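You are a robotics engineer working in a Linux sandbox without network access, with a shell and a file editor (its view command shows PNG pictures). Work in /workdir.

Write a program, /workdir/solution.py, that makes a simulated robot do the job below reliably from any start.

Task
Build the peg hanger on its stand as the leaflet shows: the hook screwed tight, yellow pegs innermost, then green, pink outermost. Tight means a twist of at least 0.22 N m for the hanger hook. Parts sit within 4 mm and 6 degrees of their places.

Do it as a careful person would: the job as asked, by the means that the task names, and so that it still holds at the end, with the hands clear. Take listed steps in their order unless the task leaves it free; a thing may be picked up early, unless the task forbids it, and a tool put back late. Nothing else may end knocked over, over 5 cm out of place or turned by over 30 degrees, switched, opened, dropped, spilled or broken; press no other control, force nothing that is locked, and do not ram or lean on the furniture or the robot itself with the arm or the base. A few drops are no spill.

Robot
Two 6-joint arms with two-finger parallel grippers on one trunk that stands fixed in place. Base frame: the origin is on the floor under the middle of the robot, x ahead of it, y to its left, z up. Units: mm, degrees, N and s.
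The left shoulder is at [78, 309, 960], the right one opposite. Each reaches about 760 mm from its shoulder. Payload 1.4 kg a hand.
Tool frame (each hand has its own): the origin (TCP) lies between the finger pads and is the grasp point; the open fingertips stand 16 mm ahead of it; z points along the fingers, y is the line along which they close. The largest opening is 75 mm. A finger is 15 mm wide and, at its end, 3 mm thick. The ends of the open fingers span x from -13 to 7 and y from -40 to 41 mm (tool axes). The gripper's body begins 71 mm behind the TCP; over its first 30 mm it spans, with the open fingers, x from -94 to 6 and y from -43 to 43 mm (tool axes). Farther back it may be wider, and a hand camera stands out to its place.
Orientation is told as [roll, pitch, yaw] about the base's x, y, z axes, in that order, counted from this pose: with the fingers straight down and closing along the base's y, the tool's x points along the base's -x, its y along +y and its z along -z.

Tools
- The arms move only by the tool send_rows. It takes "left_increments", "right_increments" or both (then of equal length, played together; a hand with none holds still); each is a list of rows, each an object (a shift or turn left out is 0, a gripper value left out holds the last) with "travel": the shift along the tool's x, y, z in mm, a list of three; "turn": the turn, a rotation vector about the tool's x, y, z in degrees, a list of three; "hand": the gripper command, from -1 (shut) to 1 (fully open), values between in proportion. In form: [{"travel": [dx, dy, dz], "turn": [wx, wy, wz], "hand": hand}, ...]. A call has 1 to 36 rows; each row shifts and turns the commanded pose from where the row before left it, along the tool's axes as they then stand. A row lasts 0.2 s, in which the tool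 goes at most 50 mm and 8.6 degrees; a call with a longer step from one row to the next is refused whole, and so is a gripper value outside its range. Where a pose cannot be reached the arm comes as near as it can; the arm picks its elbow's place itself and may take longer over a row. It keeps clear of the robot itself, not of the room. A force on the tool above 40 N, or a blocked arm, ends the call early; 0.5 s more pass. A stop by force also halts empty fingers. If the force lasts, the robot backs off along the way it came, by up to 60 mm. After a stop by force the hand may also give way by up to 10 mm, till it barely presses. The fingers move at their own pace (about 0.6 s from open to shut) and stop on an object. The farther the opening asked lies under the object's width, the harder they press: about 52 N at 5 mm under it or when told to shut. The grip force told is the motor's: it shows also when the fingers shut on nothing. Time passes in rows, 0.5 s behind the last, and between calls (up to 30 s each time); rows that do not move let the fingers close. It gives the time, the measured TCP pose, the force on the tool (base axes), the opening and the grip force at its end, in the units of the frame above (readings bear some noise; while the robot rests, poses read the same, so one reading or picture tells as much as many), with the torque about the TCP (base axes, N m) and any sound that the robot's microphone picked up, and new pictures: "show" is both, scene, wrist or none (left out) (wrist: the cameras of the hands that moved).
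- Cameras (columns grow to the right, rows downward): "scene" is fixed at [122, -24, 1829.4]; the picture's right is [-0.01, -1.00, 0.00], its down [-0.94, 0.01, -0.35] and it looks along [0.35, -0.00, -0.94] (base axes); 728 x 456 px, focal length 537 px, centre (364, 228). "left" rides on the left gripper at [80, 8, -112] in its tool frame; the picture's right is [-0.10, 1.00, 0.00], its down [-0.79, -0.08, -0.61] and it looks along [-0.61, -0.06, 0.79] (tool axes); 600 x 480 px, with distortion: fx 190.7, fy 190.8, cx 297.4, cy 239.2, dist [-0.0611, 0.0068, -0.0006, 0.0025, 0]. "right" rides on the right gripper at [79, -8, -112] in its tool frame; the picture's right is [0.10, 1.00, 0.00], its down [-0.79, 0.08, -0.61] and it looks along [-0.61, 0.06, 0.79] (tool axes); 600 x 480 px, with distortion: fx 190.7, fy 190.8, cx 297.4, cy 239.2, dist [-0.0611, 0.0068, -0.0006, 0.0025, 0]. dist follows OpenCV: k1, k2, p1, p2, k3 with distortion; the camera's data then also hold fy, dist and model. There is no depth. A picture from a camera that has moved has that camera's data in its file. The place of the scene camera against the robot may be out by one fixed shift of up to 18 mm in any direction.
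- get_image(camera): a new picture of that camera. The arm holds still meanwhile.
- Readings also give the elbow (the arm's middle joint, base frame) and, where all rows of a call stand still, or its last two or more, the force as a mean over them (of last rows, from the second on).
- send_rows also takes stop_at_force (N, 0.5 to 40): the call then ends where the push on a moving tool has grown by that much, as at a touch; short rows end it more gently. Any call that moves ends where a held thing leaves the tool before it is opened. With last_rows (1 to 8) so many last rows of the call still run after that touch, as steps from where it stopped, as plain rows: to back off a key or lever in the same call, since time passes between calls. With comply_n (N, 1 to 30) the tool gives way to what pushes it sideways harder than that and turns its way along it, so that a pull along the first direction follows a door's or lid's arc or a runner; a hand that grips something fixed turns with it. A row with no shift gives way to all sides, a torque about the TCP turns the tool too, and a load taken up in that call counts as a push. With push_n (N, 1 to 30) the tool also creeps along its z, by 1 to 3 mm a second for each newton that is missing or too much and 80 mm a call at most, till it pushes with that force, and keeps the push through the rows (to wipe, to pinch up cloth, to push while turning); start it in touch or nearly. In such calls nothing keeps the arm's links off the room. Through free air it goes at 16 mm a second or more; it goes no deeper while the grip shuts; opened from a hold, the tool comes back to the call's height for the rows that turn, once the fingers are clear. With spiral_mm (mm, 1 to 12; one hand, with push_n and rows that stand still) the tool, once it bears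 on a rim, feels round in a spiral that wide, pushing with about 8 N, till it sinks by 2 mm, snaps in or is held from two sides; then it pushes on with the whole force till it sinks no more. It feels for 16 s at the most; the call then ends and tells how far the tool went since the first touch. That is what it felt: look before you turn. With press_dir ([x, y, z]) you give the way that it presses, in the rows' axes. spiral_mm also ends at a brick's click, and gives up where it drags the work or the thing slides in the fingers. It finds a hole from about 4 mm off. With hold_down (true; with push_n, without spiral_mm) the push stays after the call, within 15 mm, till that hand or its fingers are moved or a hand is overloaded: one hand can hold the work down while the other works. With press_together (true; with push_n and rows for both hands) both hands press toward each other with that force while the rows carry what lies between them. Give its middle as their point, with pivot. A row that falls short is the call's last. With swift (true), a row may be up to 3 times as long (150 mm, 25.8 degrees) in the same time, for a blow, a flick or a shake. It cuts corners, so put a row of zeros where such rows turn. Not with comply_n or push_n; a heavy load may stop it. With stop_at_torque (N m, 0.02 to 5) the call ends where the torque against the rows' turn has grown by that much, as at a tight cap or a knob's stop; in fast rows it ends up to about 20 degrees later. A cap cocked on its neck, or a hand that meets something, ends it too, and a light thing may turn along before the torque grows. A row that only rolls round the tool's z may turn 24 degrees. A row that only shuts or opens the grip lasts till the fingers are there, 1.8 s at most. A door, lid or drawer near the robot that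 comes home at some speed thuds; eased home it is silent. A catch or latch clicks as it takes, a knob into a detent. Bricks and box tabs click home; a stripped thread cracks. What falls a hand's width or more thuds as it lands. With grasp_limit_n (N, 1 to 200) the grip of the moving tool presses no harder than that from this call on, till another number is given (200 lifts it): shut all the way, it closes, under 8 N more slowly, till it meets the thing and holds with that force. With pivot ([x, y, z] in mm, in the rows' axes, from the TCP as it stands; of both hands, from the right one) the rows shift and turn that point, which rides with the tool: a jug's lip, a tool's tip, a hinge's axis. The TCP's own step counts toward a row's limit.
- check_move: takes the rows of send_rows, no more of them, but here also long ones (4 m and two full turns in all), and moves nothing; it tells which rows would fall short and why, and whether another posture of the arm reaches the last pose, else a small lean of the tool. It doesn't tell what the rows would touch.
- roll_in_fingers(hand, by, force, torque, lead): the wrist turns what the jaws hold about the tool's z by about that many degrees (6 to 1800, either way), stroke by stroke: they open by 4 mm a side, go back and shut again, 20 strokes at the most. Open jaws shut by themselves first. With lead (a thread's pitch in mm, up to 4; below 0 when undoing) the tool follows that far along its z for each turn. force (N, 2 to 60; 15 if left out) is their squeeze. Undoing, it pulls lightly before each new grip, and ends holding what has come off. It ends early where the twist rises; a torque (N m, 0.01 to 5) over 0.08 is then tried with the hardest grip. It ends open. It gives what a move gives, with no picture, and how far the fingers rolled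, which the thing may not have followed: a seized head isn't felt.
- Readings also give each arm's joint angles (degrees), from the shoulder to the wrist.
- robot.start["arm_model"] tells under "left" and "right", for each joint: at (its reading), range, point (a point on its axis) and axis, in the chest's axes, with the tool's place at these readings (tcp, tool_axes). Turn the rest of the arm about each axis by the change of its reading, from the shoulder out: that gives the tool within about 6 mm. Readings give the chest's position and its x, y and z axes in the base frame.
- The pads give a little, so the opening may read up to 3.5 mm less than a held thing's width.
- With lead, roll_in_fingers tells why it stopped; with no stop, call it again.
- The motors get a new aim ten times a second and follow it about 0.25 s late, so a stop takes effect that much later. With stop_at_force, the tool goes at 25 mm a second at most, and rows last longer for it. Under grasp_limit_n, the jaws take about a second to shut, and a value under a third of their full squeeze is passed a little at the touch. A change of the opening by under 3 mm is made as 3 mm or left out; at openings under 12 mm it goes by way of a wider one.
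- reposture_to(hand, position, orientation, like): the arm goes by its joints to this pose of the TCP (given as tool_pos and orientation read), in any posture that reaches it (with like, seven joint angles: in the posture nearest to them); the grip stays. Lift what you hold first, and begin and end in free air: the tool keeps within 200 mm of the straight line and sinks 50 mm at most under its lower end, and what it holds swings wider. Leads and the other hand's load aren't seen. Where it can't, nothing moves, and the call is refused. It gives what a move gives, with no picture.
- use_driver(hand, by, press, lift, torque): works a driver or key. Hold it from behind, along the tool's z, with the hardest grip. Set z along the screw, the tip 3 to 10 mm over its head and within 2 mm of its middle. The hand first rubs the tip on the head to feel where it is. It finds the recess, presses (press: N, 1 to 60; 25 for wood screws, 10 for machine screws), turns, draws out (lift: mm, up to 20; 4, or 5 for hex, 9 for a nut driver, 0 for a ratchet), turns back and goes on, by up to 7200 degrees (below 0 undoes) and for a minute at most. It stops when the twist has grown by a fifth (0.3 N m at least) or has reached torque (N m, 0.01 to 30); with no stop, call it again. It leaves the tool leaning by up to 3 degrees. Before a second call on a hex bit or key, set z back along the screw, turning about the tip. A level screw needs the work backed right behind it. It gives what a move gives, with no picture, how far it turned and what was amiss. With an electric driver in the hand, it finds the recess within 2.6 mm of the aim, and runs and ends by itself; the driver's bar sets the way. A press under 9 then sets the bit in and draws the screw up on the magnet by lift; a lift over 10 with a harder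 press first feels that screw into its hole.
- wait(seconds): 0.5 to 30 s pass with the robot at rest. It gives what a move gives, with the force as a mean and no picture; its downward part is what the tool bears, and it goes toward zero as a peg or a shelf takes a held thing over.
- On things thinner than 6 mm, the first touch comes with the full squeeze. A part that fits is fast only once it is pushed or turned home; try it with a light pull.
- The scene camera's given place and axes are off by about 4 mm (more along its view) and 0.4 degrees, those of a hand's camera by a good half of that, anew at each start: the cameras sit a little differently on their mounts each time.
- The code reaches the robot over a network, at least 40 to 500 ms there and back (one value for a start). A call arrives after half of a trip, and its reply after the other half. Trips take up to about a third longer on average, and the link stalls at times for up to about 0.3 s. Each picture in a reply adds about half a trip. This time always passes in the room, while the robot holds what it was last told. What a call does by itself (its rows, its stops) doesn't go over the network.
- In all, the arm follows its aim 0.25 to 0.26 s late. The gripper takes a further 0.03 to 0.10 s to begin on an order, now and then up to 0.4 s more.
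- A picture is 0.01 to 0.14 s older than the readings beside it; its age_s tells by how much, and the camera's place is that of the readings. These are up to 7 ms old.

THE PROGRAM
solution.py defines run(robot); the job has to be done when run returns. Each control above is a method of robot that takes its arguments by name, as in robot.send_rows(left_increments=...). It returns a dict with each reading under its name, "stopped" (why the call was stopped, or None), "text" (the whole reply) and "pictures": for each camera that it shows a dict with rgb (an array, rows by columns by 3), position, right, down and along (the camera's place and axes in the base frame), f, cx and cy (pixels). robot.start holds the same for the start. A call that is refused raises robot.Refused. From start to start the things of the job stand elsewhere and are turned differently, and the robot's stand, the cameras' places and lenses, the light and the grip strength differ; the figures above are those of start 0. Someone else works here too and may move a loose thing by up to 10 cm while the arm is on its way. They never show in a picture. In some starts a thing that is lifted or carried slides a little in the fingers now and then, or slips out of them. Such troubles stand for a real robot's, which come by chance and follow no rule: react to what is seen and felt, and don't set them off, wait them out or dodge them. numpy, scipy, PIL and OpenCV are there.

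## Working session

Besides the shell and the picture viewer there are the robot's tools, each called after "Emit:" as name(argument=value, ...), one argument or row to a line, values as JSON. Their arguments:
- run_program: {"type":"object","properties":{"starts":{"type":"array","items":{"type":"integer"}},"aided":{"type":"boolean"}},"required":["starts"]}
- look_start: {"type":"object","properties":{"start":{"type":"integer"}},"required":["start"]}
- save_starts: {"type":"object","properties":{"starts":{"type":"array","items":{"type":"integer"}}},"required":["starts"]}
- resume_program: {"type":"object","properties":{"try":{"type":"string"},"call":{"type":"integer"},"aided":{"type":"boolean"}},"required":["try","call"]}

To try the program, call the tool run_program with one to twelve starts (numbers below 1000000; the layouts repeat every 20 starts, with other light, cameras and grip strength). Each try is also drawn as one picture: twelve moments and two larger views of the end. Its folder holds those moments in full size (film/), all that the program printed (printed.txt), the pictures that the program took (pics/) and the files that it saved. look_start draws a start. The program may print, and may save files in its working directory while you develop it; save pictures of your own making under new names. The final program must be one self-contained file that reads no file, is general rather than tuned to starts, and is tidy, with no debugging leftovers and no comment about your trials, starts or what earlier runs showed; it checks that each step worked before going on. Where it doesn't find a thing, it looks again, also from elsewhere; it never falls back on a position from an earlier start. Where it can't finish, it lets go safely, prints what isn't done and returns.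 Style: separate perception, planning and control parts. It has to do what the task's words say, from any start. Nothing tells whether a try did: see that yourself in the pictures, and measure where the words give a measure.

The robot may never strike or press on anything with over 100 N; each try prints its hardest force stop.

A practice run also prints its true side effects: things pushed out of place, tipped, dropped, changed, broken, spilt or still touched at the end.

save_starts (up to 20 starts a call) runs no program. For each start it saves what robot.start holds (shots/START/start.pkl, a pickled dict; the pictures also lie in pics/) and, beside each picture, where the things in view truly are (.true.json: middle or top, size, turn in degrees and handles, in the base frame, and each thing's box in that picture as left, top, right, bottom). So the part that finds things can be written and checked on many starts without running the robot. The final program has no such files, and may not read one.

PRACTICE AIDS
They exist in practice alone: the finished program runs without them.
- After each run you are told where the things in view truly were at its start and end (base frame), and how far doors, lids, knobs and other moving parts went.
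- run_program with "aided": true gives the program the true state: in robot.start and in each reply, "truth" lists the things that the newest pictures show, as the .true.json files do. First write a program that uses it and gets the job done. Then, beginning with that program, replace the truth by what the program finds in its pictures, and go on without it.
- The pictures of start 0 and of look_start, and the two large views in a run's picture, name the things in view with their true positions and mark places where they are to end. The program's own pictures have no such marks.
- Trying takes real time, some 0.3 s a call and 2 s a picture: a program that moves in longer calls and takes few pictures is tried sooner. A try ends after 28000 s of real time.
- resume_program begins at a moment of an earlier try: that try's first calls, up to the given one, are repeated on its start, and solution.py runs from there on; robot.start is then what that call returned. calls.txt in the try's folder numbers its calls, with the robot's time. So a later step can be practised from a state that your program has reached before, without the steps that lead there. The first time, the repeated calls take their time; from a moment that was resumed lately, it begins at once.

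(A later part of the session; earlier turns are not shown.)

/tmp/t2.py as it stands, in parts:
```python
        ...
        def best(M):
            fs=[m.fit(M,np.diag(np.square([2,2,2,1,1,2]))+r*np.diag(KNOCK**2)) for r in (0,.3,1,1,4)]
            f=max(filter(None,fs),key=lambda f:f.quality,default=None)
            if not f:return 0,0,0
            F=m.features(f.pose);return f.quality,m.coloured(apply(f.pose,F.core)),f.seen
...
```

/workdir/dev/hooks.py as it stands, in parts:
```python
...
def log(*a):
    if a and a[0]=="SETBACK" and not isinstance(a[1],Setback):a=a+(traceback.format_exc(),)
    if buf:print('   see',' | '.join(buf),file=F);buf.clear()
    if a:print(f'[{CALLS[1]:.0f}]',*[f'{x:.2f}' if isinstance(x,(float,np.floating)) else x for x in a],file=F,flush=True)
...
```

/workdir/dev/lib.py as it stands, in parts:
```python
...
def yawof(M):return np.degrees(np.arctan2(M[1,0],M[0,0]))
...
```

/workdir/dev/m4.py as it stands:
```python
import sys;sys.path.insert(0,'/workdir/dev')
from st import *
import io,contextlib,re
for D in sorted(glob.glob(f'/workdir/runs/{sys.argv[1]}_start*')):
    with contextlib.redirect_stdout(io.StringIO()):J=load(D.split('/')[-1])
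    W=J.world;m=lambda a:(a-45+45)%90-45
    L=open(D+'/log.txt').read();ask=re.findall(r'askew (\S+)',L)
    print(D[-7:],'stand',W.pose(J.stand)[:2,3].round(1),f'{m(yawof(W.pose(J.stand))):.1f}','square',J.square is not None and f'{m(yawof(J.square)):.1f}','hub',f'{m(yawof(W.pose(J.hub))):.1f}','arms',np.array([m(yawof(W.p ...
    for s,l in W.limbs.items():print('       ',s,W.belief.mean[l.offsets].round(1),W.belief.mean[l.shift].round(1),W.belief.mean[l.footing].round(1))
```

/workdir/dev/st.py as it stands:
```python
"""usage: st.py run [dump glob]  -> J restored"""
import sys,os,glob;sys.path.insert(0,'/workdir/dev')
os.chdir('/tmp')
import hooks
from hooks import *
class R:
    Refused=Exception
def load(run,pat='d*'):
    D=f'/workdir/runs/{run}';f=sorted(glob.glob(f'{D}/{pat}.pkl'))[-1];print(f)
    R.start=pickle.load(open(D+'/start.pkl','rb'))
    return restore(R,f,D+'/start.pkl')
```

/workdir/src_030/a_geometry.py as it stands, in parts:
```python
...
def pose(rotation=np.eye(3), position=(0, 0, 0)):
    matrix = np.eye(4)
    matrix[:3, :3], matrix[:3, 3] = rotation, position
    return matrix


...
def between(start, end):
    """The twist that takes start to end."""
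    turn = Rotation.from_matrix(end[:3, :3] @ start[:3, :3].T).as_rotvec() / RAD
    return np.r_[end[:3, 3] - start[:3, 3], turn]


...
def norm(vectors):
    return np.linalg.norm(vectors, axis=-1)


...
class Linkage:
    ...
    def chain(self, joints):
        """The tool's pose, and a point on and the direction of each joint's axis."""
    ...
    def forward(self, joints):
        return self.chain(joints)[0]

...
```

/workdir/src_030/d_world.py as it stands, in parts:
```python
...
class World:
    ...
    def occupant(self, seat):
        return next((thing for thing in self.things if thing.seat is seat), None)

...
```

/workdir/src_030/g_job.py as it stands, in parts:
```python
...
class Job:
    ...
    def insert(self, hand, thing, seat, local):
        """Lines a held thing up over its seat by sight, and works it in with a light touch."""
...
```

```bash
cd /workdir; grep -E "SETBACK|FIND|FOUND|JUDGE.*False|Traceback|thud" runs/030_start*/log.txt | cut -c10-230 | head -100
```

```text
start103/log.txt:[486] SETBACK the blue arm does not go in
start103/log.txt:[574] JUDGE blue arm [ 0.44  0.89 10.04] 4.93 False
start103/log.txt:[816] SETBACK the white hook is not in the fingers as it should be
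start103/log.txt:[1961] SETBACK the green peg does not go in
start84/log.txt:[1892] SETBACK the pink peg does not go in
start84/log.txt:[1902] SETBACK the arm did not get there
start84/log.txt:[1906] SETBACK the arm did not get there
start84/log.txt:[1912] SETBACK stopped in row 13 (left hand): the arm was blocked; the commanded pose is now the measured one
start84/log.txt:[1931] FIND ['pink peg']
start84/log.txt:[1936] FOUND pink peg [515.83 564.63 758.61] [-0.68 -0.58  0.45] -163.34 
start84/log.txt:[1945] SETBACK the pink peg is not where it was
start84/log.txt:[1950] FIND ['pink peg']
start84/log.txt:[1957] FOUND pink peg [516.6  567.29 756.99] [-0.89 -0.02  0.45] -103.83 
start84/log.txt:[1966] SETBACK the pink peg is not where it was
start84/log.txt:[1971] FIND ['pink peg']
start84/log.txt:[1978] FOUND pink peg [514.76 566.02 757.35] [-0.68 -0.6   0.43] -165.32 
start84/log.txt:[1987] SETBACK the pink peg is not where it was
start84/log.txt:[1992] FIND ['pink peg']
start84/log.txt:[1999] FOUND pink peg [515.43 564.85 758.21] [-0.89 -0.06  0.45] -109.15 
start84/log.txt:[2007] SETBACK the pink peg is not where it was
start84/log.txt:[2012] FIND ['pink peg']
start84/log.txt:[2019] FOUND pink peg [517.67 569.27 755.83] [-0.7  -0.55  0.45] -159.27 
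start84/log.txt:[2028] SETBACK the pink peg is not where it was
start84/log.txt:[2033] FIND ['pink peg']
start84/log.txt:[2151] FOUND pink peg [583.31 547.6  760.18] [-0.69 -0.61  0.38] 147.72 
start84/log.txt:[2304] SETBACK the pink peg did not stay where it was put
start84/log.txt:[2304] FIND ['pink peg']
start84/log.txt:[2337] FOUND pink peg [575.76 162.18 749.01] [ 0.74 -0.67  0.07] 47.69 
start84/log.txt:[2410] SETBACK the pink peg did not stay where it was put
start84/log.txt:[2410] FIND ['pink peg']
start84/log.txt:[2420] FOUND pink peg [513.83 567.78 754.72] [-0.87  0.02  0.49] -92.00 
start84/log.txt:[2493] SETBACK the pink peg did not stay where it was put
start84/log.txt:[2493] FIND ['pink peg']
start84/log.txt:[2502] FOUND pink peg [499.82 -92.44 751.36] [ 0.91 -0.4   0.11] 51.74 
start84/log.txt:[2514] SETBACK the pink peg is not where it was
start84/log.txt:[2519] FIND ['pink peg']
start84/log.txt:[2541] FOUND pink peg [ 609.46 -192.69  753.42] [-0.99  0.06  0.14] -24.01 
start84/log.txt:[2566] SETBACK the pink peg is not where it was
start84/log.txt:[2571] FIND ['pink peg']
start84/log.txt:[2577] FOUND pink peg [516.29 567.94 756.89] [-0.67 -0.59  0.44] -164.04 
start84/log.txt:[2609] FOUND pink peg [575.01 162.13 750.  ] [-0.99 -0.08  0.1 ] 101.89 
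start84/log.txt:[2635] FOUND pink peg [574.4  161.16 755.29] [-0.69 -0.59  0.42] 58.76 
start84/log.txt:[2635] FOUND pink peg [502.71 -82.98 757.07] [ 0.01 -0.95  0.32] 8.32 
start84/log.txt:[2642] FOUND pink peg [ 589.27 -171.43  757.08] [-0.74 -0.62  0.27] 59.50 
start84/log.txt:[2642] FOUND pink peg [500.15 -95.02 752.42] [-1.   -0.05  0.05] 112.80 
start84/log.txt:[2642] FOUND pink peg [562.21 157.61 760.55] [ 0.8  -0.58  0.16] 46.93 
start84/log.txt:[2642] FOUND pink peg [ 562.86 -134.92  749.26] [ 0.15 -0.99  0.01] 38.26 
start84/log.txt:[2642] SETBACK no way to bring the pink peg to its place
start84/log.txt:[2670] SETBACK the pink peg is not where it was
start84/log.txt:[2675] FIND ['pink peg']
start84/log.txt:[2690] FOUND pink peg [516.1  565.89 758.26] [-0.69 -0.57  0.45] -162.70 
start84/log.txt:[2711] FOUND pink peg [503.22 -86.19 751.78] [ 0.76 -0.65 -0.08] 43.83 
start84/log.txt:[2726] FOUND pink peg [ 617.85 -191.42  746.35] [-0.73 -0.68 -0.06] -133.71 
start84/log.txt:[2742] FOUND pink peg [495.75 -88.73 756.27] [-0.01 -0.99  0.12] 65.03 
start84/log.txt:[2758] FOUND pink peg [562.64 157.59 760.4 ] [-0.75 -0.64  0.16] 67.32 
start84/log.txt:[2758] FOUND pink peg [564.47 157.53 758.9 ] [ 0.77 -0.62  0.12] 49.22 
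start84/log.txt:[2758] SETBACK no way to bring the pink peg to its place
start84/log.txt:[2789] FOUND pink peg [497.08 -96.26 755.52] [ 0.74 -0.66  0.11] 56.49 
start84/log.txt:[2836] FOUND pink peg [ 588.3  -170.84  757.55] [ 0.02 -0.95  0.3 ] 40.67 
start84/log.txt:[2836] FOUND pink peg [564.77 158.03 757.98] [ 0.8  -0.6   0.08] 49.24 
start84/log.txt:[2836] SETBACK no way to bring the pink peg to its place
start84/log.txt:[2836] FIND ['pink peg']
start84/log.txt:[2872] FOUND pink peg [ 608.75 -191.82  753.17] [-1.    0.03  0.07] -22.07 
start84/log.txt:[2911] FOUND pink peg [578.35 160.02 746.22] [ 0.68 -0.72  0.1 ] 48.03 
start84/log.txt:[2934] FOUND pink peg [500.04 -94.07 752.41] [ 0.75 -0.65  0.13] 56.23 
start84/log.txt:[2934] FOUND pink peg [570.63 157.4  754.26] [-0.99 -0.03  0.13] 128.75 
start84/log.txt:[2982] FOUND pink peg [581.09 159.61 747.39] [-0.99 -0.06  0.11] 115.44 
start84/log.txt:[2982] SETBACK the pink peg is nowhere to be seen
start84/log.txt:[2982] FIND ['pink peg']
start84/log.txt:[2992] FOUND pink peg [516.55 568.57 756.81] [-0.89  0.02  0.46] -98.22 
start84/log.txt:[3004] SETBACK the pink peg is not where it was
start84/log.txt:[3009] FIND ['pink peg']
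start84/log.txt:[3015] FOUND pink peg [517.   569.46 756.15] [-0.68 -0.58  0.45] -162.92 
start84/log.txt:[3037] SETBACK the arm did not get there
start84/log.txt:[3054] SETBACK the arm did not get there
start84/log.txt:[3068] SETBACK the arm did not get there
start84/log.txt:[3091] SETBACK the arm did not get there
start84/log.txt:[3105] SETBACK the arm did not get there
start84/log.txt:[3124] SETBACK the arm did not get there
start84/log.txt:[3138] SETBACK the arm did not get there
start84/log.txt:[3152] SETBACK the arm did not get there
start84/log.txt:[3166] SETBACK the arm did not get there
start87/log.txt:[2066] SETBACK stopped in row 17 (left hand): the arm was blocked; the commanded pose is now the measured one
start87/log.txt:[2068] SETBACK stopped in row 5 (left hand): the arm was blocked; the commanded pose is now the measured one
start87/log.txt:[2071] SETBACK stopped in row 5 (left hand): the arm was blocked; the commanded pose is now the measured one
```

View /workdir/runs/030_start84/film.png

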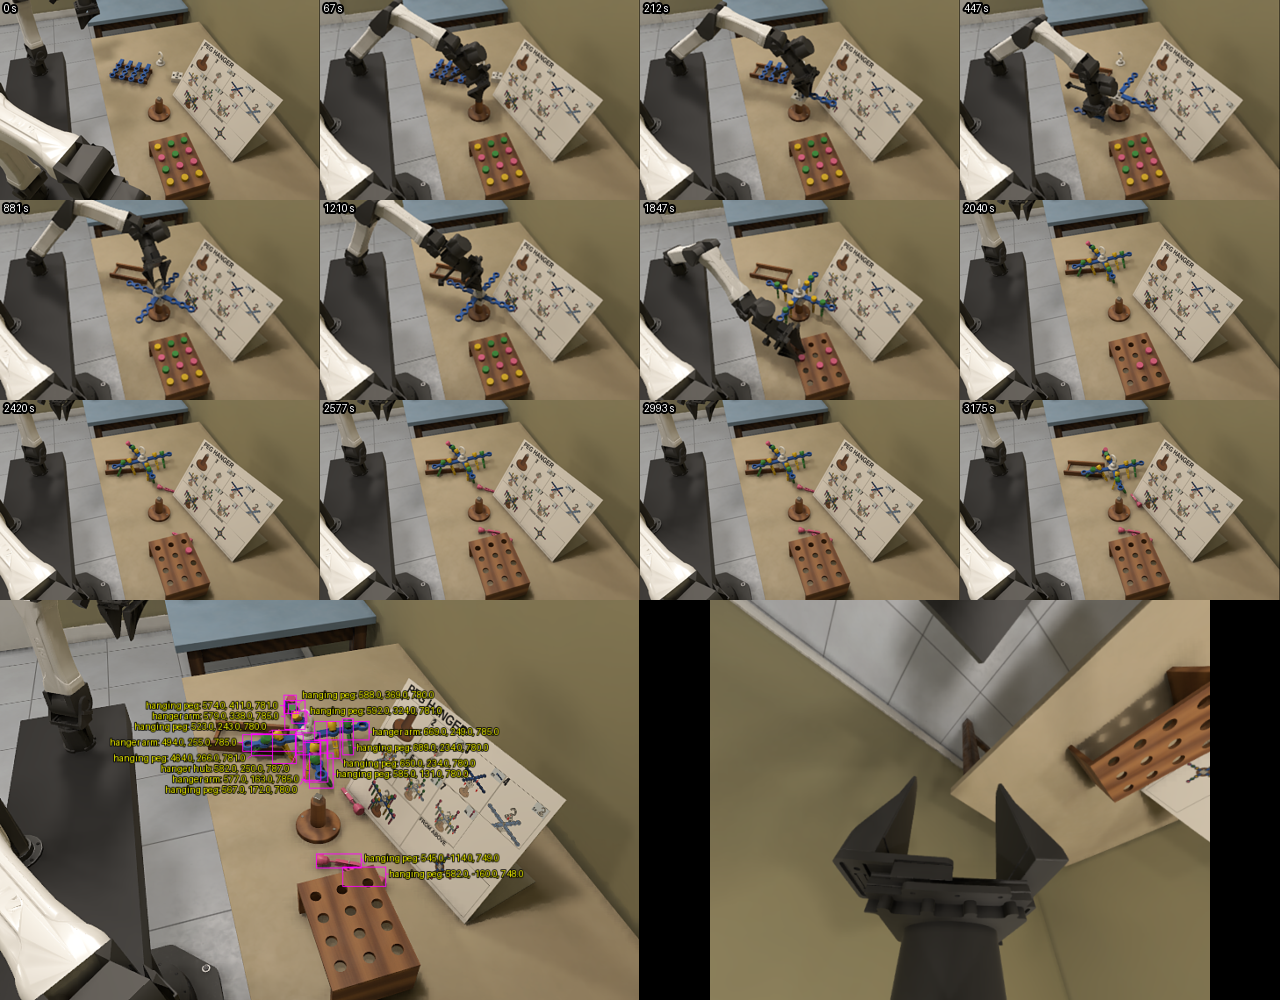

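```bash
cd /workdir && awk '/DUMP.*hang_the_pink_pegs_1 /,/FOUND pink/' runs/030_start84/log.txt | cut -c1-260 | head -80; echo; n=$(grep -n "blocked" runs/030_start87/log.txt | head -1 | cut -d: -f1); sed -n "$((n-8)),$((n+22))p" runs/030_start87/log.txt | cut -c1-260
```

```text
[1816] DUMP d0645_hang_the_pink_pegs_1 call 645 real 1167 cpu 112
[1816] PLAN pink peg left -3.37 22.20 [ 455.89 -276.25  843.28] [641.37 102.48 874.33] True [ 0.45 -0.83 -0.33]
[1827]   miss right [-1.51 -1.14 -1.55 -0.02 -0.5   0.1 ] [-0.01  0.   -0.01] [-55.   5.  95.  80.  90.   0.]
[1842]   miss left [-0.6  -0.3  -0.98  0.2  -0.27 -0.06] [-0.05 -0.25  0.96] [ 57.25  55.46  73.45 -17.75  99.8    2.46]
   see #215 | rack 0.83/0.8/420 1.0 X1 | peg 0.78/0.9/175 1.0 X4 | peg 0.75/0.3/43 0.6 X2 | peg 0.95/0.2/31 0.4 X24
[1842] pick [ 16.42 -17.11 -33.43   0.2   -0.27  -0.03] [ 0.13 -0.14  0.04  0.    0.    0.  ]
[1846]   miss left [ 0.44 -2.62  4.16 -0.55 -0.62 -0.31] [-0.29 -0.35  0.5 ] [ 56.83  64.14  62.9  -15.9   99.42   2.31]
   see #216 | rack 0.82/0.9/396 0.6 X0 | peg 0.73/0.8/167 0.8 X3 | peg 0.62/0.4/50 0.2 X2 | peg 0.46/0.4/58 0.4 X27
[1846] pick [ 0.6  -3.26 -0.24 -0.55 -0.66 -0.32] [ 0.14 -0.1   0.08  0.    0.    0.  ]
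[1850]   miss left [-0.15  0.83  0.23 -0.26 -0.34 -0.21] [-0.11 -1.25  1.94] [ 56.85  64.76  62.85 -16.46  99.43   2.31]
   see #217 | rack 0.81/0.8/398 0.7 X0 | peg 0.76/0.8/170 0.7 X3 | peg 0.73/0.3/47 0.4 X2 | peg 0.66/0.6/100 0.7 X27
[1850] pick [ 0.69  0.63  0.97 -0.18 -0.4  -0.14] [ 0.22 -0.16  0.09  0.    0.    0.  ]
[1852] shut 22.00 22.20
[1856]   miss left [-0.53 -0.48  3.67 -0.57 -0.41 -0.2 ] [-0.15 -0.91  1.86] [ 56.83  63.64  61.86 -13.92  99.54   2.52]
[1856] draw 0 [-0.24 -0.88  3.86]
[1863] draw 0 [1.1  0.12 2.71] [1.7, -5.3, -1.8]
   see #218 | peg 0.75/0.9/192 2.8 X3
[1867] grip [-0.79  0.58 -0.99 -0.15 -0.06  0.89]
[1876]   miss left [ 0.33 -1.18  2.81 -0.03 -0.56 -0.15] [ 0.13 -0.21  1.54] [  6.92  44.36  69.67   7.31  40.65 -25.4 ]
   see #219 | stand 0.95/0.1/33 3.6 X5 | arm 0.85/0.7/225 1.8 X2 | arm 0.83/0.5/90 0.4 X0 | arm 0.80/0.6/86 0.6 X2 | arm 0.86/0.2/91 1.3 X4 | hub 0.88/0.4/74 0.5 X1 | peg 0.87/0.9/191 0.9 X1
[1880]   miss left [ 0.11 -1.08  1.41 -0.19 -0.49 -0.26] [ 0.26 -0.7   2.6 ] [  6.96  45.38  69.74   6.86  40.45 -26.03]
   see #220 | stand 0.90/0.2/50 3.1 X7 | arm 0.86/0.6/207 0.8 X0 | arm 0.78/0.5/85 0.2 X0 | arm 0.76/0.5/74 0.3 X1 | arm 0.78/0.2/95 1.4 X4 | hub 0.82/0.4/73 0.8 X3 | peg 0.86/0.9/192 0.9 X2
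[1880] hover [-1.99  0.23 85.  ] [0.42 0.6  0.32]
   see #221 | stand 0.84/0.2/75 3.1 X7 | arm 0.80/0.6/195 0.9 X1 | arm 0.72/0.4/76 0.3 X1 | arm 0.69/0.5/73 0.5 X2 | arm 0.83/0.2/100 1.1 X2 | hub 0.83/0.4/76 0.4 X1 | peg 0.82/0.9/181 0.6 X0
[1884] sink 0 [ 0.13  0.12 72.23] [0.08 0.33 0.15] [-0.48  0.29  0.25 -0.01 -0.15  0.15]
   see #222 | stand 0.71/0.5/140 0.8 X3 | arm 0.85/0.7/176 2.0 X2 | arm - | arm - | arm 0.89/0.3/116 0.7 X20 | hub 0.80/0.5/76 1.0 X1 | peg 0.75/0.8/162 0.5 X0
[1888] sink 0 [ 2.09 -2.06 35.12] [ 0.16  0.87 -1.03] [-2.64  2.5   0.62 -0.15 -0.47  1.29]
   see #223 | stand 0.76/0.8/229 0.7 X1 | arm 0.84/0.8/192 4.4 X25 | arm 0.86/0.4/63 2.5 X6 | arm 0.72/0.5/63 3.6 X14 | arm 0.87/0.4/158 4.5 X39 | hub 0.80/0.8/82 1.1 X5 | peg 0.79/0.8/172 0.1 X1
[1892] sink 0 [ 2.22 -3.83  0.71] [ 2.97  2.89 -3.41] [-6.79  8.95 -0.24 -3.   -2.74  3.7 ]
[1892] SETBACK the pink peg does not go in
[1892] DUMP d0669_hang_the_pink_pegs_2 call 669 real 1214 cpu 118
[1898] PLAN pink peg left -3.65 23.00 [631.56 106.57 923.11] [635.02 110.7  874.19] True [ 0.71 -0.66 -0.26]
[1902]   miss left [ 9.63 -0.75 40.99 -1.79 -6.58 -0.53] [ 0.26 -0.95  2.71] [  9.16  33.44  94.61 -19.14  58.24 -10.9 ]
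[1902] SETBACK the arm did not get there
[1902] DUMP d0671_hang_the_pink_pegs_3 call 671 real 1232 cpu 118
[1902] PLAN pink peg left -3.65 23.00 [620.93 117.65 928.27] [635.02 110.7  874.19] True [ 0.71 -0.66 -0.26]
[1906]   miss left [11.43  5.85 27.29 -0.84 -5.07  0.92] [ 0.27 -0.97  2.8 ] [  9.16  33.44  94.61 -19.14  58.24 -10.9 ]
[1906] SETBACK the arm did not get there
[1906] DUMP d0673_hang_the_pink_pegs_4 call 673 real 1240 cpu 118
[1912] TEXT left ['stops so far: 1', 'stopped in row 13 (left hand): the arm was blocked; the commanded pose is now the measured one'] [-4.4, -2.3, -1.3] [-0.09, -0.02, -0.06] [579.6, 184.0, 889.7] [609.01 118.69 943.5 ]
[1912] SETBACK stopped in row 13 (left hand): the arm was blocked; the commanded pose is now the measured one
[1912] DUMP d0675_hang_the_pink_pegs_5 call 675 real 1254 cpu 119
[1914] TEXT left ['stops so far: 1']
[1919]   miss left [ 1.11  2.99  2.97  0.54 -0.26  0.24] [-0. -0.  0.] [-20.82  44.3   71.81  45.54  90.86  -1.16]
[1931] FIND ['pink peg']
[1936]   miss left [ 0.09  0.62  1.25  0.3  -0.09  0.2 ] [-0.08 -0.05 -0.03] [-55.   5.  95.  80.  90.   0.]
   see #224
[1936] FOUND pink peg [515.83 564.63 758.61] [-0.68 -0.58  0.45] -163.34 

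[2044] pick [ 0.76 -2.43  0.67 -0.66 -0.35  0.07] [-0.01 -0.07  0.01  0.    0.    0.  ]
[2047]   miss left [-0.02 -1.46 -0.25 -0.21 -0.12 -0.07] [ 0.28 -1.37  2.47] [ 57.58  58.27  69.17 -22.64  86.54  -3.25]
   see #225 | rack 0.91/0.9/368 0.9 X1 | peg 0.80/0.8/164 0.7 X3 | peg 0.41/0.5/74 0.5 X9 | peg -
[2047] pick [ 0.68 -1.15  0.45 -0.31 -0.06  0.16] [-0.04 -0.09  0.07  0.    0.    0.  ]
[2050] shut 22.60 22.20
[2053]   miss left [-0.76 -0.48  3.12 -0.48 -0.16 -0.11] [ 0.26 -1.7   2.21] [ 57.53  56.64  69.06 -20.76  86.45  -3.27]
[2053] draw 0 [-0.39 -1.09  3.04]
[2061] draw 0 [-1.21 -2.    3.62] [1.1, -1.0, -0.9]
[2066] TEXT left ['stops so far: 1', 'stopped in row 17 (left hand): the arm was blocked; the commanded pose is now the measured one'] [-0.3, -1.0, -0.2] [0.0, 0.0, 0.03] [428.0, -287.7, 990.2] [ 456.2  -268.12  872.86]
[2066] SETBACK stopped in row 17 (left hand): the arm was blocked; the commanded pose is now the measured one
[2066] DUMP d0678_hang_the_pink_pegs_2 call 678 real 1314 cpu 124
[2068] TEXT left ['stops so far: 2', 'stopped in row 5 (left hand): the arm was blocked; the commanded pose is now the measured one'] [0.2, 0.6, 0.5] [-0.05, 0.02, -0.02] [426.3, -290.3, 988.8] [ 456.   -267.91  943.34]
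[2068] SETBACK stopped in row 5 (left hand): the arm was blocked; the commanded pose is now the measured one
[2068] DUMP d0679_hang_the_pink_pegs_3 call 679 real 1315 cpu 124
[2071] TEXT left ['stops so far: 3', 'stopped in row 5 (left hand): the arm was blocked; the commanded pose is now the measured one'] [-0.8, 0.1, -0.9] [0.01, 0.0, -0.02] [425.8, -289.6, 987.5] [ 454.44 -270.46  941.84]
[2071] SETBACK stopped in row 5 (left hand): the arm was blocked; the commanded pose is now the measured one
[2071] DUMP d0680_hang_the_pink_pegs_4 call 680 real 1316 cpu 124
[2072] TEXT left ['stops so far: 3']
[2072] PLAN pink peg left -3.17 23.60 [ 460.24 -277.79  937.96] [640.14 103.54 875.7 ] True [ 0.46 -0.79 -0.41]
[2082]   miss left [-0.69 -0.82  0.01 -0.09 -0.02 -0.2 ] [-0.16 -0.53  0.88] [  9.05  33.69  80.1    2.3   45.76 -27.69]
   see #226 | stand 0.84/0.2/61 2.2 X5 | arm 0.87/0.7/219 2.3 X2 | arm 0.78/0.5/84 0.7 X1 | arm 0.69/0.6/89 0.3 X1 | arm 0.84/0.2/112 1.2 X7 | hub 0.83/0.4/63 0.5 X1 | peg 0.73/0.9/185 2.6 X3
[2087]   miss left [ 1.18  0.43  2.96 -0.09 -0.66 -0.16] [-0.43 -0.82  0.81] [  8.67  35.3   80.01   1.81  44.11 -29.76]
[2090]   miss left [-0.82 -1.17  2.26 -0.2  -0.53 -0.34] [-0.01 -0.62  1.73] [  8.67  35.3   80.01   1.81  44.11 -29.76]
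   see #227 | stand 0.83/0.3/87 1.6 X5 | arm 0.85/0.7/196 1.0 X1 | arm 0.78/0.5/77 0.4 X0 | arm 0.72/0.6/78 0.4 X1 | arm 0.88/0.2/112 0.8 X4 | hub 0.86/0.4/61 0.4 X1 | peg 0.72/1.0/190 0.6 X0
[2090] hover [-0.03  1.02 83.46] [0.56 0.68 0.2 ]
   see #228 | stand 0.86/0.4/114 0.7 X1 | arm 0.82/0.6/179 1.2 X1 | arm 0.62/0.5/75 0.6 X1 | arm 0.63/0.5/66 0.2 X2 | arm 0.91/0.3/123 0.8 X1 | hub 0.83/0.4/62 0.2 X0 | peg 0.69/0.9/167 0.8 X1
[2094] sink 0 [-1.44 -1.17 66.94] [ 0.15  0.59 -0.75] [-1.52  1.2   0.44  0.15 -0.06  0.8 ]
   see #229 | stand 0.81/0.8/214 0.8 X1 | arm 0.80/0.7/177 0.9 X1 | arm - | arm - | arm 0.83/0.4/146 3.0 X9 | hub 0.82/0.5/68 0.8 X2 | peg 0.74/0.8/150 0.2 X0
[2100] sink 0 [ 1.73 -2.14 29.9 ] [ 0.34  0.24 -1.11] [-1.93  1.87  0.22  0.04 -0.1   1.08]
   see #230 | stand 0.71/0.8/197 0.7 X1 | arm 0.83/0.9/152 2.1 X4 | arm 0.85/0.4/55 0.5 X1 | arm 0.96/0.3/37 0.1 X0 | arm 0.90/0.4/171 3.8 X13 | hub 0.90/0.8/94 0.7 X2 | peg 0.88/0.8/161 0.2 X3
[2104] sink 0 [ 1.62 -1.88  0.86] [ 0.85 -0.58 -1.18] [-0.79  1.82 -2.16 -0.47  0.65  0.81]
```

```bash
cd /workdir && cat > dev/m5.py <<'E'
import sys;sys.path.insert(0,'/workdir/dev')
from st import *
import io,contextlib,re
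m=lambda a:(a+45)%90-45
for D in sorted(glob.glob(f'/workdir/runs/{sys.argv[1]}_start*')):
    out=[]
    for pat in('d*put_the_hook*_1','d*screw*_1','d*yellow_pegs_1','d*green_pegs_1','d*pink_pegs_1','d*'):
        with contextlib.redirect_stdout(io.StringIO()):J=load(D.split('/')[-1],pat)
        W=J.world
        try:
            A=[W.occupant(s) for s in J.sockets];h=yawof(W.pose(J.hub))
            out.append(f'{m(h-45):4.1f}:'+' '.join(f'{m(yawof(W.pose(a))-h):4.1f}' for a in A))
        except Exception:out.append('-')
    print(D[-3:],' | '.join(out))
E
python3 dev/m5.py 030; for s in 88 96 103; do echo == $s; grep -E "tie|askew" runs/030_start$s/log.txt | paste - - | cut -c1-100; done
```

```text
103  0.6: 0.5 -0.3 -0.2 -0.4 | -1.9: 0.3 -0.0 -0.0 -0.1 | -2.1: 0.4 -0.1  0.3 -0.4 |  0.3:-0.3 -0.0  0.4 -1.2 |  0.8:-1.2 -0.4  0.2 -0.5 | -0.7:-1.2 -0.3 -0.4 -0.4
t84  0.6:-0.0 -0.3 -0.2 -0.3 | -2.3:-0.0  0.1 -0.1 -0.1 | -2.2: 0.2 -0.2  0.5 -0.7 | -0.8:-0.3  0.0  0.3 -0.1 | -1.2:-1.0 -0.3  0.1 -0.0 |  0.5:-2.2  2.2 -1.0 -1.1
t85  0.1: 0.2 -0.0  0.1  0.1 | -2.6:-0.2  0.1 -0.1 -0.0 | -0.9: 0.3 -0.5  0.5 -0.7 |  0.7:-0.3 -0.5  0.4 -0.5 |  1.7:-1.2 -0.7  0.1 -0.3 |  1.2:-1.0 -0.7 -0.0  0.1
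t87  0.2: 0.0 -0.1  0.1  0.0 | -1.9: 0.1 -0.1  0.2 -0.1 | -1.8: 0.1 -0.1  0.5 -0.3 | -0.5:-0.4 -0.3  0.1 -0.0 |  1.0:-1.1 -0.5 -0.1  0.4 |  1.0:-1.4 -0.1 -0.3  0.2
t88  0.2:-0.1 -0.2  0.0 -0.1 |  0.4:-0.3 -0.2 -0.2 -0.3 |  1.8: 0.0 -0.1  0.6 -0.8 |  2.7:-1.6 -2.1 -0.5 -1.6 |  2.2:-1.3  0.3  0.6 -1.6 |  2.6:-1.4  1.7  0.8 -1.3
t89 -0.2:-0.1  0.0 -0.1  0.0 | -2.8: 0.2 -0.0  0.0 -0.1 | -2.2:-0.2  0.5 -0.8  0.1 | -3.2:-0.3  0.1 -0.8 -0.6 |  1.5:-0.4 -0.1 -0.6 -0.9 |  0.7:-0.3 -0.1 -0.2 -1.3
t90 -0.2:-0.1 -0.3 -0.1 -0.0 | -2.0:-0.1  0.1  0.0 -0.0 | -2.1: 0.1 -0.5  0.4 -1.1 | -0.4:-0.4 -0.2  0.1 -0.6 |  0.4:-0.7  0.1  0.2 -0.4 | -0.2:-0.4 -0.2  0.3 -0.6
t91  0.9:-0.2 -0.3 -0.1 -0.2 | -2.5:-0.0  0.2  0.2 -0.2 | -1.7: 0.3 -0.6 -0.0 -0.7 | -0.5:-0.0 -0.1  0.4 -0.3 |  0.8:-0.3 -0.1  0.1 -0.4 |  0.2: 0.7  0.2  0.9  0.1
t93 -1.0: 0.5  0.5  0.4  0.4 | -1.3:-0.0  0.1 -0.3 -0.0 | -2.1: 0.1 -0.2  0.4 -0.8 |  0.2:-0.0 -0.4 -0.1 -0.6 |  0.7:-0.4 -0.5 -0.5 -0.6 |  0.2:-0.9  0.0 -0.5 -0.2
t94  0.1: 0.0  0.0  0.1  0.1 | -2.0: 0.0  0.0  0.2  0.1 | -1.9:-0.7  0.0 -0.5 -0.2 |  0.4:-0.5 -0.7 -0.6  0.0 |  0.7: 0.1 -1.1 -0.4 -0.3 | -0.1: 0.6 -3.2  0.1  0.0
t95 -0.1: 0.0  0.1 -0.1 -0.0 | -2.8:-0.0  0.1 -0.0 -0.1 | -1.8: 0.4 -0.3  0.1 -0.6 | -0.0:-0.1 -0.2  0.4 -0.6 |  0.3:-1.3 -0.3  0.6 -0.0 |  0.4:-1.2 -0.3  0.5 -0.0
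t96 -0.5: 0.1  0.2  0.3 -0.0 | -2.5:-0.1  0.2  0.0 -0.0 | -2.3: 0.2 -0.3 -0.1 -0.5 | -0.4:-0.9 -1.0  0.4 -0.4 |  0.7:-3.4 -0.7  0.7 -0.2 | -0.1:-3.5 -0.8 -0.4  0.5
== 88
[1270] tie [ 0.63 -1.74  0.09]	[1270] askew -4.72
[1343] tie [ 0.1  -0.35  0.53]	[1343] askew -2.03
[1414] tie [-0.13 -0.31  1.13]	[1414] askew -3.46
[1489] tie [ 1.21 -0.25  1.36]	[1489] askew -3.61
[1593] tie [ 3.95 -3.36  1.32]	[1593] askew -3.70
[1673] tie [ 0.8  -0.17  0.83]	[1673] askew 0.29
[1739] tie [1.29 1.26 0.14]	[1739] askew -1.72
[1806] tie [ 0.78 -0.33  1.98]	[1806] askew -2.41
[1908] tie [ 2.55 -3.91  0.98]	[1908] askew -3.34
[1980] tie [ 1.19  0.41 -0.29]	[1980] askew -0.70
[2051] tie [1.77 2.15 0.19]	[2051] askew -1.64
[2118] tie [0.06 0.53 1.54]	[2118] askew -0.75
== 96
[1390] tie [ 1.09 -1.57  0.54]	[1390] askew 0.35
[1466] tie [0.39 0.22 2.06]	[1466] askew 0.86
[1538] tie [0.49 0.48 0.64]	[1538] askew -1.31
[1612] tie [-0.44  0.1   3.03]	[1612] askew -1.05
[1715] tie [ 3.2  -4.57  1.64]	[1715] askew -1.07
[1792] tie [0.46 0.02 1.38]	[1792] askew -0.19
[1858] tie [1.28 1.28 0.97]	[1858] askew -1.71
[1940] tie [0.63 1.31 0.35]	[1940] askew -0.77
[2034] tie [ 2.23 -4.33  1.11]	[2034] askew -1.21
[2118] tie [ 1.01  0.   -0.  ]	[2118] askew 1.60
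[2186] tie [-0.09  0.12  0.52]	[2186] askew -0.76
[2267] tie [-1.17  0.41  1.3 ]	[2267] askew -0.46
== 103
[1544] tie [ 2.65 -3.    0.44]	[1544] askew -2.07
[1678] tie [0.66 0.61 0.39]	[1678] askew 1.17
[1756] tie [ 0.64 -0.06  0.1 ]	[1756] askew -0.24
[1856] tie [0.57 0.52 0.1 ]	[1856] askew -0.90
[1992] tie [ 4.31 -6.07  2.02]	[1992] askew 0.18
[2142] tie [ 0.29 -0.48  0.56]	[2142] askew 1.60
[2238] tie [0.47 0.54 0.38]	[2238] askew -0.63
[2325] tie [0.09 1.14 0.17]	[2325] askew -0.83
[2425] tie [ 1.07 -2.87  1.45]	[2425] askew 0.09
[2533] tie [ 0.84 -0.9  -0.22]	[2533] askew 1.68
[2630] tie [2.   2.52 0.36]	[2630] askew 0.25
[2714] tie [-0.77  0.15  0.78]	[2714] askew -1.31
```

```bash
cd /workdir && cat > dev/m6.py <<'E'
import sys;sys.path.insert(0,'/workdir/dev')
from st import *
import io,contextlib,re
for D in sorted(glob.glob('/workdir/runs/029_start*')+glob.glob('/workdir/runs/030_start*')):
    with contextlib.redirect_stdout(io.StringIO()):J=load(D.split('/')[-1],'d*pink_pegs_1')
    L=open(D+'/log.txt').read();best=[]
    for side,q in re.findall(r'miss (left|right) \[[^]]*\] \[[^]]*\] \[([^]]*)\]',L):
        q=np.array(q.split(),float);l=J.world.limbs[side];d=between(l.linkage.forward(q),l.chain(q)[0]);best.append((norm(d[:3]),norm(d[3:]),side,q))
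    b=max(best,key=lambda b:b[0]);print(D[-11:],f'{b[0]:.0f} mm {b[1]:.1f} deg',b[2],b[3].round(),'max swivel',max(x[3][0] for x in best),'max angle %.1f'%max(x[1] for x in best),'blocked' in L)
E
python3 dev/m6.py
```

```text
029_start63 29 mm 5.3 deg left [ 56.  58.  70. -13.  99.   1.] max swivel 60.51 max angle 6.3 False
029_start67 61 mm 9.7 deg left [ 61.  58.  69. -22. 102.   4.] max swivel 61.52 max angle 9.7 True
029_start71 8 mm 4.4 deg right [ 56.  65.  56.  28.  78. -19.] max swivel 57.19 max angle 4.6 False
029_start75 21 mm 4.5 deg left [ 58.  62.  64. -15.  99.   6.] max swivel 58.51 max angle 4.7 False
029_start78 23 mm 6.4 deg right [ 44.  38. 107.   7.  67. -44.] max swivel 57.41 max angle 6.9 False
029_start79 7 mm 1.1 deg left [-55.   5.  95.  80.  90.   0.] max swivel 54.98 max angle 2.5 False
029_start80 9 mm 3.7 deg right [ 53.  39.  59.  48. 113.  34.] max swivel 55.32 max angle 4.0 False
029_start81 17 mm 4.4 deg left [ 54.  61.  65. -16.  82.  -1.] max swivel 56.06 max angle 5.5 False
029_start82 15 mm 4.4 deg left [ 58.  62.  63. -13. 100.   7.] max swivel 58.47 max angle 4.9 False
029_start83 28 mm 5.7 deg left [ 53.  68.  56.  -8. 111.   6.] max swivel 54.03 max angle 6.6 False
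029_start86 8 mm 1.4 deg right [46. 41. 51. 55. 84. -9.] max swivel 56.62 max angle 2.9 False
029_start92 13 mm 3.7 deg right [ 56.  65.  53.  24.  79. -14.] max swivel 57.62 max angle 3.7 False
30_start103 28 mm 5.2 deg left [ 56.  57.  71. -15.  98.   1.] max swivel 55.7 max angle 6.4 False
030_start84 18 mm 4.1 deg right [41. 39. 58. 47. 86. -3.] max swivel 57.25 max angle 5.5 True
030_start85 34 mm 5.7 deg left [ 59.  60.  65. -16. 101.   5.] max swivel 59.47 max angle 5.7 False
030_start87 58 mm 9.9 deg left [ 58.  58.  69. -23.  87.  -3.] max swivel 59.18 max angle 9.9 True
030_start88 8 mm 6.9 deg right [ 45.  40. 105.   5.  74. -33.] max swivel 56.06 max angle 7.2 False
030_start89 10 mm 3.0 deg right [20. 49. 42. 44. 94.  6.] max swivel 55.85 max angle 3.4 False
030_start90 19 mm 4.5 deg left [ 59.  63.  61. -11. 102.   7.] max swivel 59.02 max angle 6.0 False
030_start91 9 mm 4.6 deg right [-10.  31.  98.  30.  62. -53.] max swivel 57.36 max angle 4.8 False
030_start93 34 mm 6.5 deg right [ 55.  63.  59.  16.  69. -22.] max swivel 59.53 max angle 7.8 False
030_start94 9 mm 2.6 deg left [ 53.  62.  62. -12.  81.  -3.] max swivel 55.69 max angle 2.7 False
030_start95 20 mm 4.1 deg left [ 55.  60.  65. -14.  84.  -1.] max swivel 57.22 max angle 4.6 False
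030_start96 13 mm 2.8 deg left [ 55.  63.  61. -12.  84.  -3.] max swivel 57.57 max angle 5.0 False
```

```bash
cd /workdir && for d in runs/030_start* runs/029_start*; do echo -n "${d: -11} "; grep "\] hook " $d/log.txt | awk '{y=$NF-45; y=(y+45+360)%90-45; printf "%.1f ", y} END{print ""}' | cut -c1-170; done; python3 dev/m4.py 030 | grep -v "^   " | cut -c1-90
```

```text
30_start103 -2.6 -2.6 -2.5 -2.4 -2.5 -2.5 -2.5 -2.3 -2.6 -2.5 -2.6 -2.4 -2.4 -2.5 -2.6 -2.6 -2.6 -2.6 -2.5 -2.6 -2.5 -2.6 -2.6 -2.6 -2.3 -2.4 -2.4 -2.4 -2.1 
030_start84 -2.4 -2.3 -2.1 -2.0 -1.6 -1.5 -2.3 -2.5 -2.6 -2.5 -2.4 -2.5 -2.1 -2.3 -2.3 -2.2 -2.4 -2.6 -2.4 -2.3 -1.9 -1.9 -2.3 -2.3 -2.3 -2.6 -2.5 -2.2 -2.2 -2.4 -2.1 -2.3 -2.2 -2.0 
030_start85 -2.6 -2.6 -2.2 -2.3 -2.1 -2.1 -2.1 -2.5 -2.2 -2.1 -2.2 -2.2 -2.0 -2.0 -2.1 -2.2 -2.1 -1.2 -2.3 -1.9 -2.1 -1.6 -2.1 -2.1 -1.9 -2.0 -1.3 -2.1 -1.6 -1.9 -2.0 -2.1 -1.0 -0.9 
030_start87 -2.1 -2.5 -2.5 -2.8 -2.4 -2.1 -2.4 -2.3 -2.5 -2.5 -2.4 -2.4 -2.4 -2.7 -2.3 -2.2 -2.6 -1.8 -1.8 -2.3 -2.5 -2.6 -2.2 -2.3 -2.8 -2.7 -2.7 -2.4 -2.8 -2.5 -2.6 -2.7 -2.8 -1.9 
030_start88 0.2 -2.0 -2.0 -2.1 -2.2 -2.0 -2.0 -2.2 -2.0 -2.0 0.9 -1.9 -2.0 -2.0 -1.9 -2.1 -2.4 -2.4 -2.4 -2.4 -2.0 -2.3 -2.3 -1.8 -1.7 -2.3 -2.2 -2.2 -2.2 -2.3 -2.2 -2.3 -1.9 -1.8 -2
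030_start89 -2.7 -0.5 -2.6 -2.7 -2.2 -2.2 -2.3 -2.7 -2.8 -2.5 -2.6 -2.7 -2.1 -2.4 -2.6 -2.5 -2.7 -2.7 -2.6 -2.4 -2.3 -2.3 -1.8 -2.5 -2.4 -2.5 -1.4 -1.4 -1.5 -2.7 -1.5 -2.6 -2.7 -2.3 
030_start90 -2.2 -2.1 -2.2 -2.4 -2.4 -2.2 -2.7 -2.5 -2.4 -2.5 -2.6 -2.4 -2.3 -2.6 -2.1 -2.2 -2.6 -2.5 -2.4 -2.4 -2.8 -2.5 -2.5 -2.5 -1.5 -1.5 -2.6 -2.2 -2.5 -2.5 -2.2 -2.1 -2.4 -2.4 
030_start91 -2.7 -2.5 -2.3 -2.3 -2.2 -2.1 -2.1 -2.0 -2.0 -1.9 -2.1 -2.1 -2.1 -1.7 -1.7 -2.0 -2.0 -1.9 -1.9 -1.9 -1.9 -1.9 -2.0 -1.9 -1.9 -1.9 -1.9 -1.9 -2.0 -1.6 -1.8 -1.8 -1.8 -1.8 
030_start93 -1.3 -2.4 -2.5 -2.2 -2.5 -2.2 -2.2 -2.7 -2.6 -2.3 -2.5 -2.3 -2.5 -2.2 -2.5 -2.2 -2.5 -2.5 -1.9 -2.6 -2.1 -1.8 -1.7 -2.1 -1.8 -1.9 -1.9 -1.9 -1.9 -2.1 
030_start94 -1.9 -1.8 -2.0 -1.9 -2.2 -2.3 -2.1 -2.1 -1.1 -1.1 -1.8 -1.8 -1.9 -2.0 -1.6 -1.6 -2.2 -2.2 -2.2 -1.2 -1.2 -1.7 -1.4 -1.4 -1.4 -1.3 -1.3 -1.4 -1.7 -1.8 -1.9 -1.6 -1.9 -1.9 
030_start95 -2.6 -2.6 -2.6 -2.6 -2.5 -2.5 -2.6 -2.6 -2.2 -2.2 -2.5 -2.7 -2.0 -2.1 -2.3 -2.4 -2.4 -2.1 -2.1 -2.4 -2.2 -2.5 -2.3 -2.2 -2.6 -2.6 -2.1 -2.1 -1.7 -1.7 -2.4 -2.4 -2.4 -2.2 
030_start96 -2.8 -2.7 -2.7 -2.9 -2.8 -2.8 -2.5 -2.7 -2.7 -2.4 -2.4 -2.3 -2.3 -2.1 -2.3 -2.4 -2.5 -2.6 -2.7 -2.5 -2.4 -2.5 -2.1 -2.0 -2.3 -2.6 -2.6 -2.4 -2.5 -2.5 -2.5 -2.3 -2.3 -2.3 
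029_start63 -0.9 -0.9 -2.1 -2.2 -2.1 -2.2 -2.2 -2.1 -2.0 -1.9 -1.9 -2.0 -2.0 -1.8 -1.7 -1.9 -1.9 -2.1 -2.0 -1.7 -2.1 -1.5 -1.5 -2.2 -2.2 -1.7 -1.7 -1.6 -2.0 -2.0 -1.3 -2.2 -2.3 -1.5 
029_start67 -1.9 -2.0 -2.1 -2.5 -2.7 -2.7 -2.1 -2.6 -2.4 -2.3 -2.6 -2.6 -2.5 -2.6 -2.7 -2.6 -2.4 -2.6 -2.6 -2.9 -3.1 -2.9 -2.8 -2.9 -2.9 -3.1 -3.1 -3.1 -3.0 -1.9 -2.6 -0.7 -2.5 -2.6 
029_start71 -2.0 -2.5 -2.4 -2.5 -2.4 -2.4 -2.2 -2.4 -2.4 -2.4 -2.4 -2.5 -2.5 -2.3 -2.3 -2.4 -2.2 -2.3 -2.3 -2.6 -2.5 -2.3 -2.3 -2.3 -2.5 -2.5 -2.1 -2.2 -2.1 -2.1 -0.6 -0.5 -2.4 -2.2 
029_start75 -2.6 -2.6 -2.4 -2.4 -2.3 -2.3 -2.4 -2.4 -2.2 -2.1 -2.4 -2.3 -2.5 -2.6 -0.7 -2.4 -2.4 -2.1 -2.6 -2.4 -2.3 -2.3 -2.3 -2.4 -2.2 -2.2 -2.2 -2.2 -2.2 -2.1 -1.7 -2.0 -2.1 -2.1 
029_start78 -3.2 -3.3 -3.1 -3.1 -3.1 -3.1 -3.1 -3.0 -3.0 -2.9 -2.6 -2.7 -2.7 -2.6 -2.6 -2.8 -2.7 -2.6 -2.5 -2.5 -2.8 -2.8 -2.8 -2.8 -2.9 -2.8 -2.8 -2.6 -2.6 -2.7 -2.6 -2.8 
029_start79 -2.4 -2.4 -2.7 -2.6 -2.6 -2.7 -2.7 -2.7 -2.7 -2.6 -2.6 -2.8 -2.8 -2.6 -2.7 -2.3 -2.5 -2.1 -2.6 -2.6 -2.6 -2.6 -2.3 -2.3 -2.6 -2.6 -2.6 -2.6 -2.5 -2.5 -2.2 -2.4 -2.3 -2.2 
029_start80 -2.3 -2.2 -2.0 -2.1 -2.1 -2.1 -2.3 -1.9 -2.3 -2.0 -2.0 -1.9 -2.1 -1.9 -1.9 -2.0 -2.0 -2.0 -1.9 -1.7 -1.7 -1.9 -1.7 -1.8 -1.7 -1.7 -1.4 -1.3 -1.6 -1.6 -1.9 -1.9 -2.4 -1.6 
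029_start81 -2.5 -2.4 -2.3 -2.4 -2.4 -2.4 -2.5 -2.7 -2.6 -2.3 -2.4 -2.1 -1.7 -1.7 -2.3 -2.3 -2.6 -2.1 -2.1 -2.4 -2.3 -2.4 -2.3 -2.3 -2.3 -2.4 -2.4 -2.4 -2.0 -2.2 -2.2 -2.5 -2.6 -2.2 
029_start82 -1.2 -2.1 -2.1 -2.6 -2.6 -2.6 -2.3 -2.3 -2.2 -2.2 -2.2 -2.2 -2.4 -2.5 -2.5 -2.4 -2.4 -2.4 -2.4 -2.7 -2.6 -2.4 -2.6 -2.6 -2.8 -2.6 -2.8 -2.5 -2.5 -2.5 -2.5 -2.5 -2.5 -2.4 
029_start83 -0.3 1.2 1.3 -2.7 -2.8 -3.0 -3.0 -2.9 -2.9 -2.9 -2.9 -2.6 -2.6 -2.5 -2.5 -2.9 -2.9 -2.5 -2.9 -2.8 -2.8 -2.8 -2.7 -2.8 -2.4 -2.3 -2.6 -2.6 -2.7 -2.7 -1.8 -2.4 -2.1 -2.4 -2
029_start86 -2.3 -2.4 -2.1 -2.1 -2.1 -2.3 -2.3 -2.3 -2.2 -2.2 -2.2 -2.4 -2.0 -2.3 -2.1 -2.1 -1.9 -1.9 -1.8 -1.8 -1.8 -1.8 -1.8 -1.8 -1.8 -1.8 -2.1 -1.7 -1.6 -1.8 -1.8 -1.8 -1.9 -2.1 
029_start92 -2.5 -2.0 -2.1 -2.2 -2.1 -2.1 -2.2 -2.1 -2.4 -2.3 -1.9 -1.8 -1.9 -1.9 -2.1 -1.8 -2.3 -2.3 -1.8 -1.9 -2.0 -1.9 -1.9 -1.9 -1.9 -1.9 -1.8 -2.1 -2.0 -2.3 -2.2 -1.9 -2.2 -2.2 
tart103 stand [534.6   1. ] -1.2 square -0.2 hub -0.7 arms [-1.1 -1.1 -1.9 -1.2] -2.0 1.1 
start84 stand [532.    1.3] -1.2 square -0.3 hub 0.5 arms [-0.4  2.7 -1.7 -0.6] -2.9 2.1 0
start85 stand [535.5  -1.4] -0.7 square 1.0 hub 1.2 arms [1.1 0.5 1.2 0.2] -1.4 1.5 -1.2 -
start87 stand [536.1  -2.9] -1.5 square 0.0 hub 1.0 arms [ 0.7  0.9 -0.4  1.2] -0.4 1.5 1.
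start88 stand [535.1  -1.8] -2.3 square 3.7 hub 2.6 arms [4.3 1.2 1.4 3.4] -4.7 -2.0 -3.4 
start89 stand [531.2  -1.2] -1.9 square -0.3 hub 0.7 arms [ 0.5  0.3 -0.7  0.5] -2.4 1.5 -
start90 stand [531.2   0.5] -0.4 square -0.2 hub -0.2 arms [-0.3 -0.8  0.1 -0.6] -3.5 -0.6
start91 stand [531.3  -0.3] -2.0 square 0.2 hub 0.2 arms [1.1 0.3 0.3 0.9] -1.9 2.0 2.0 -1
start93 stand [531.2  -2.7] -1.6 square -0.2 hub 0.2 arms [-0.7  0.2 -0.3 -0.1] -2.1 0.5 0
start94 stand [531.5  -0.9] -0.3 square 0.0 hub -0.1 arms [ 0.  -3.3  0.5 -0.1] 2.1 0.9 -0
start95 stand [535.5  -3.1] -1.9 square 0.1 hub 0.4 arms [-0.8  0.9  0.4  0.1] -4.2 1.4 -0
start96 stand [534.3  -2.7] -2.0 square -0.4 hub -0.1 arms [-0.6 -1.  -3.6  0.4] 0.3 0.8 -
```

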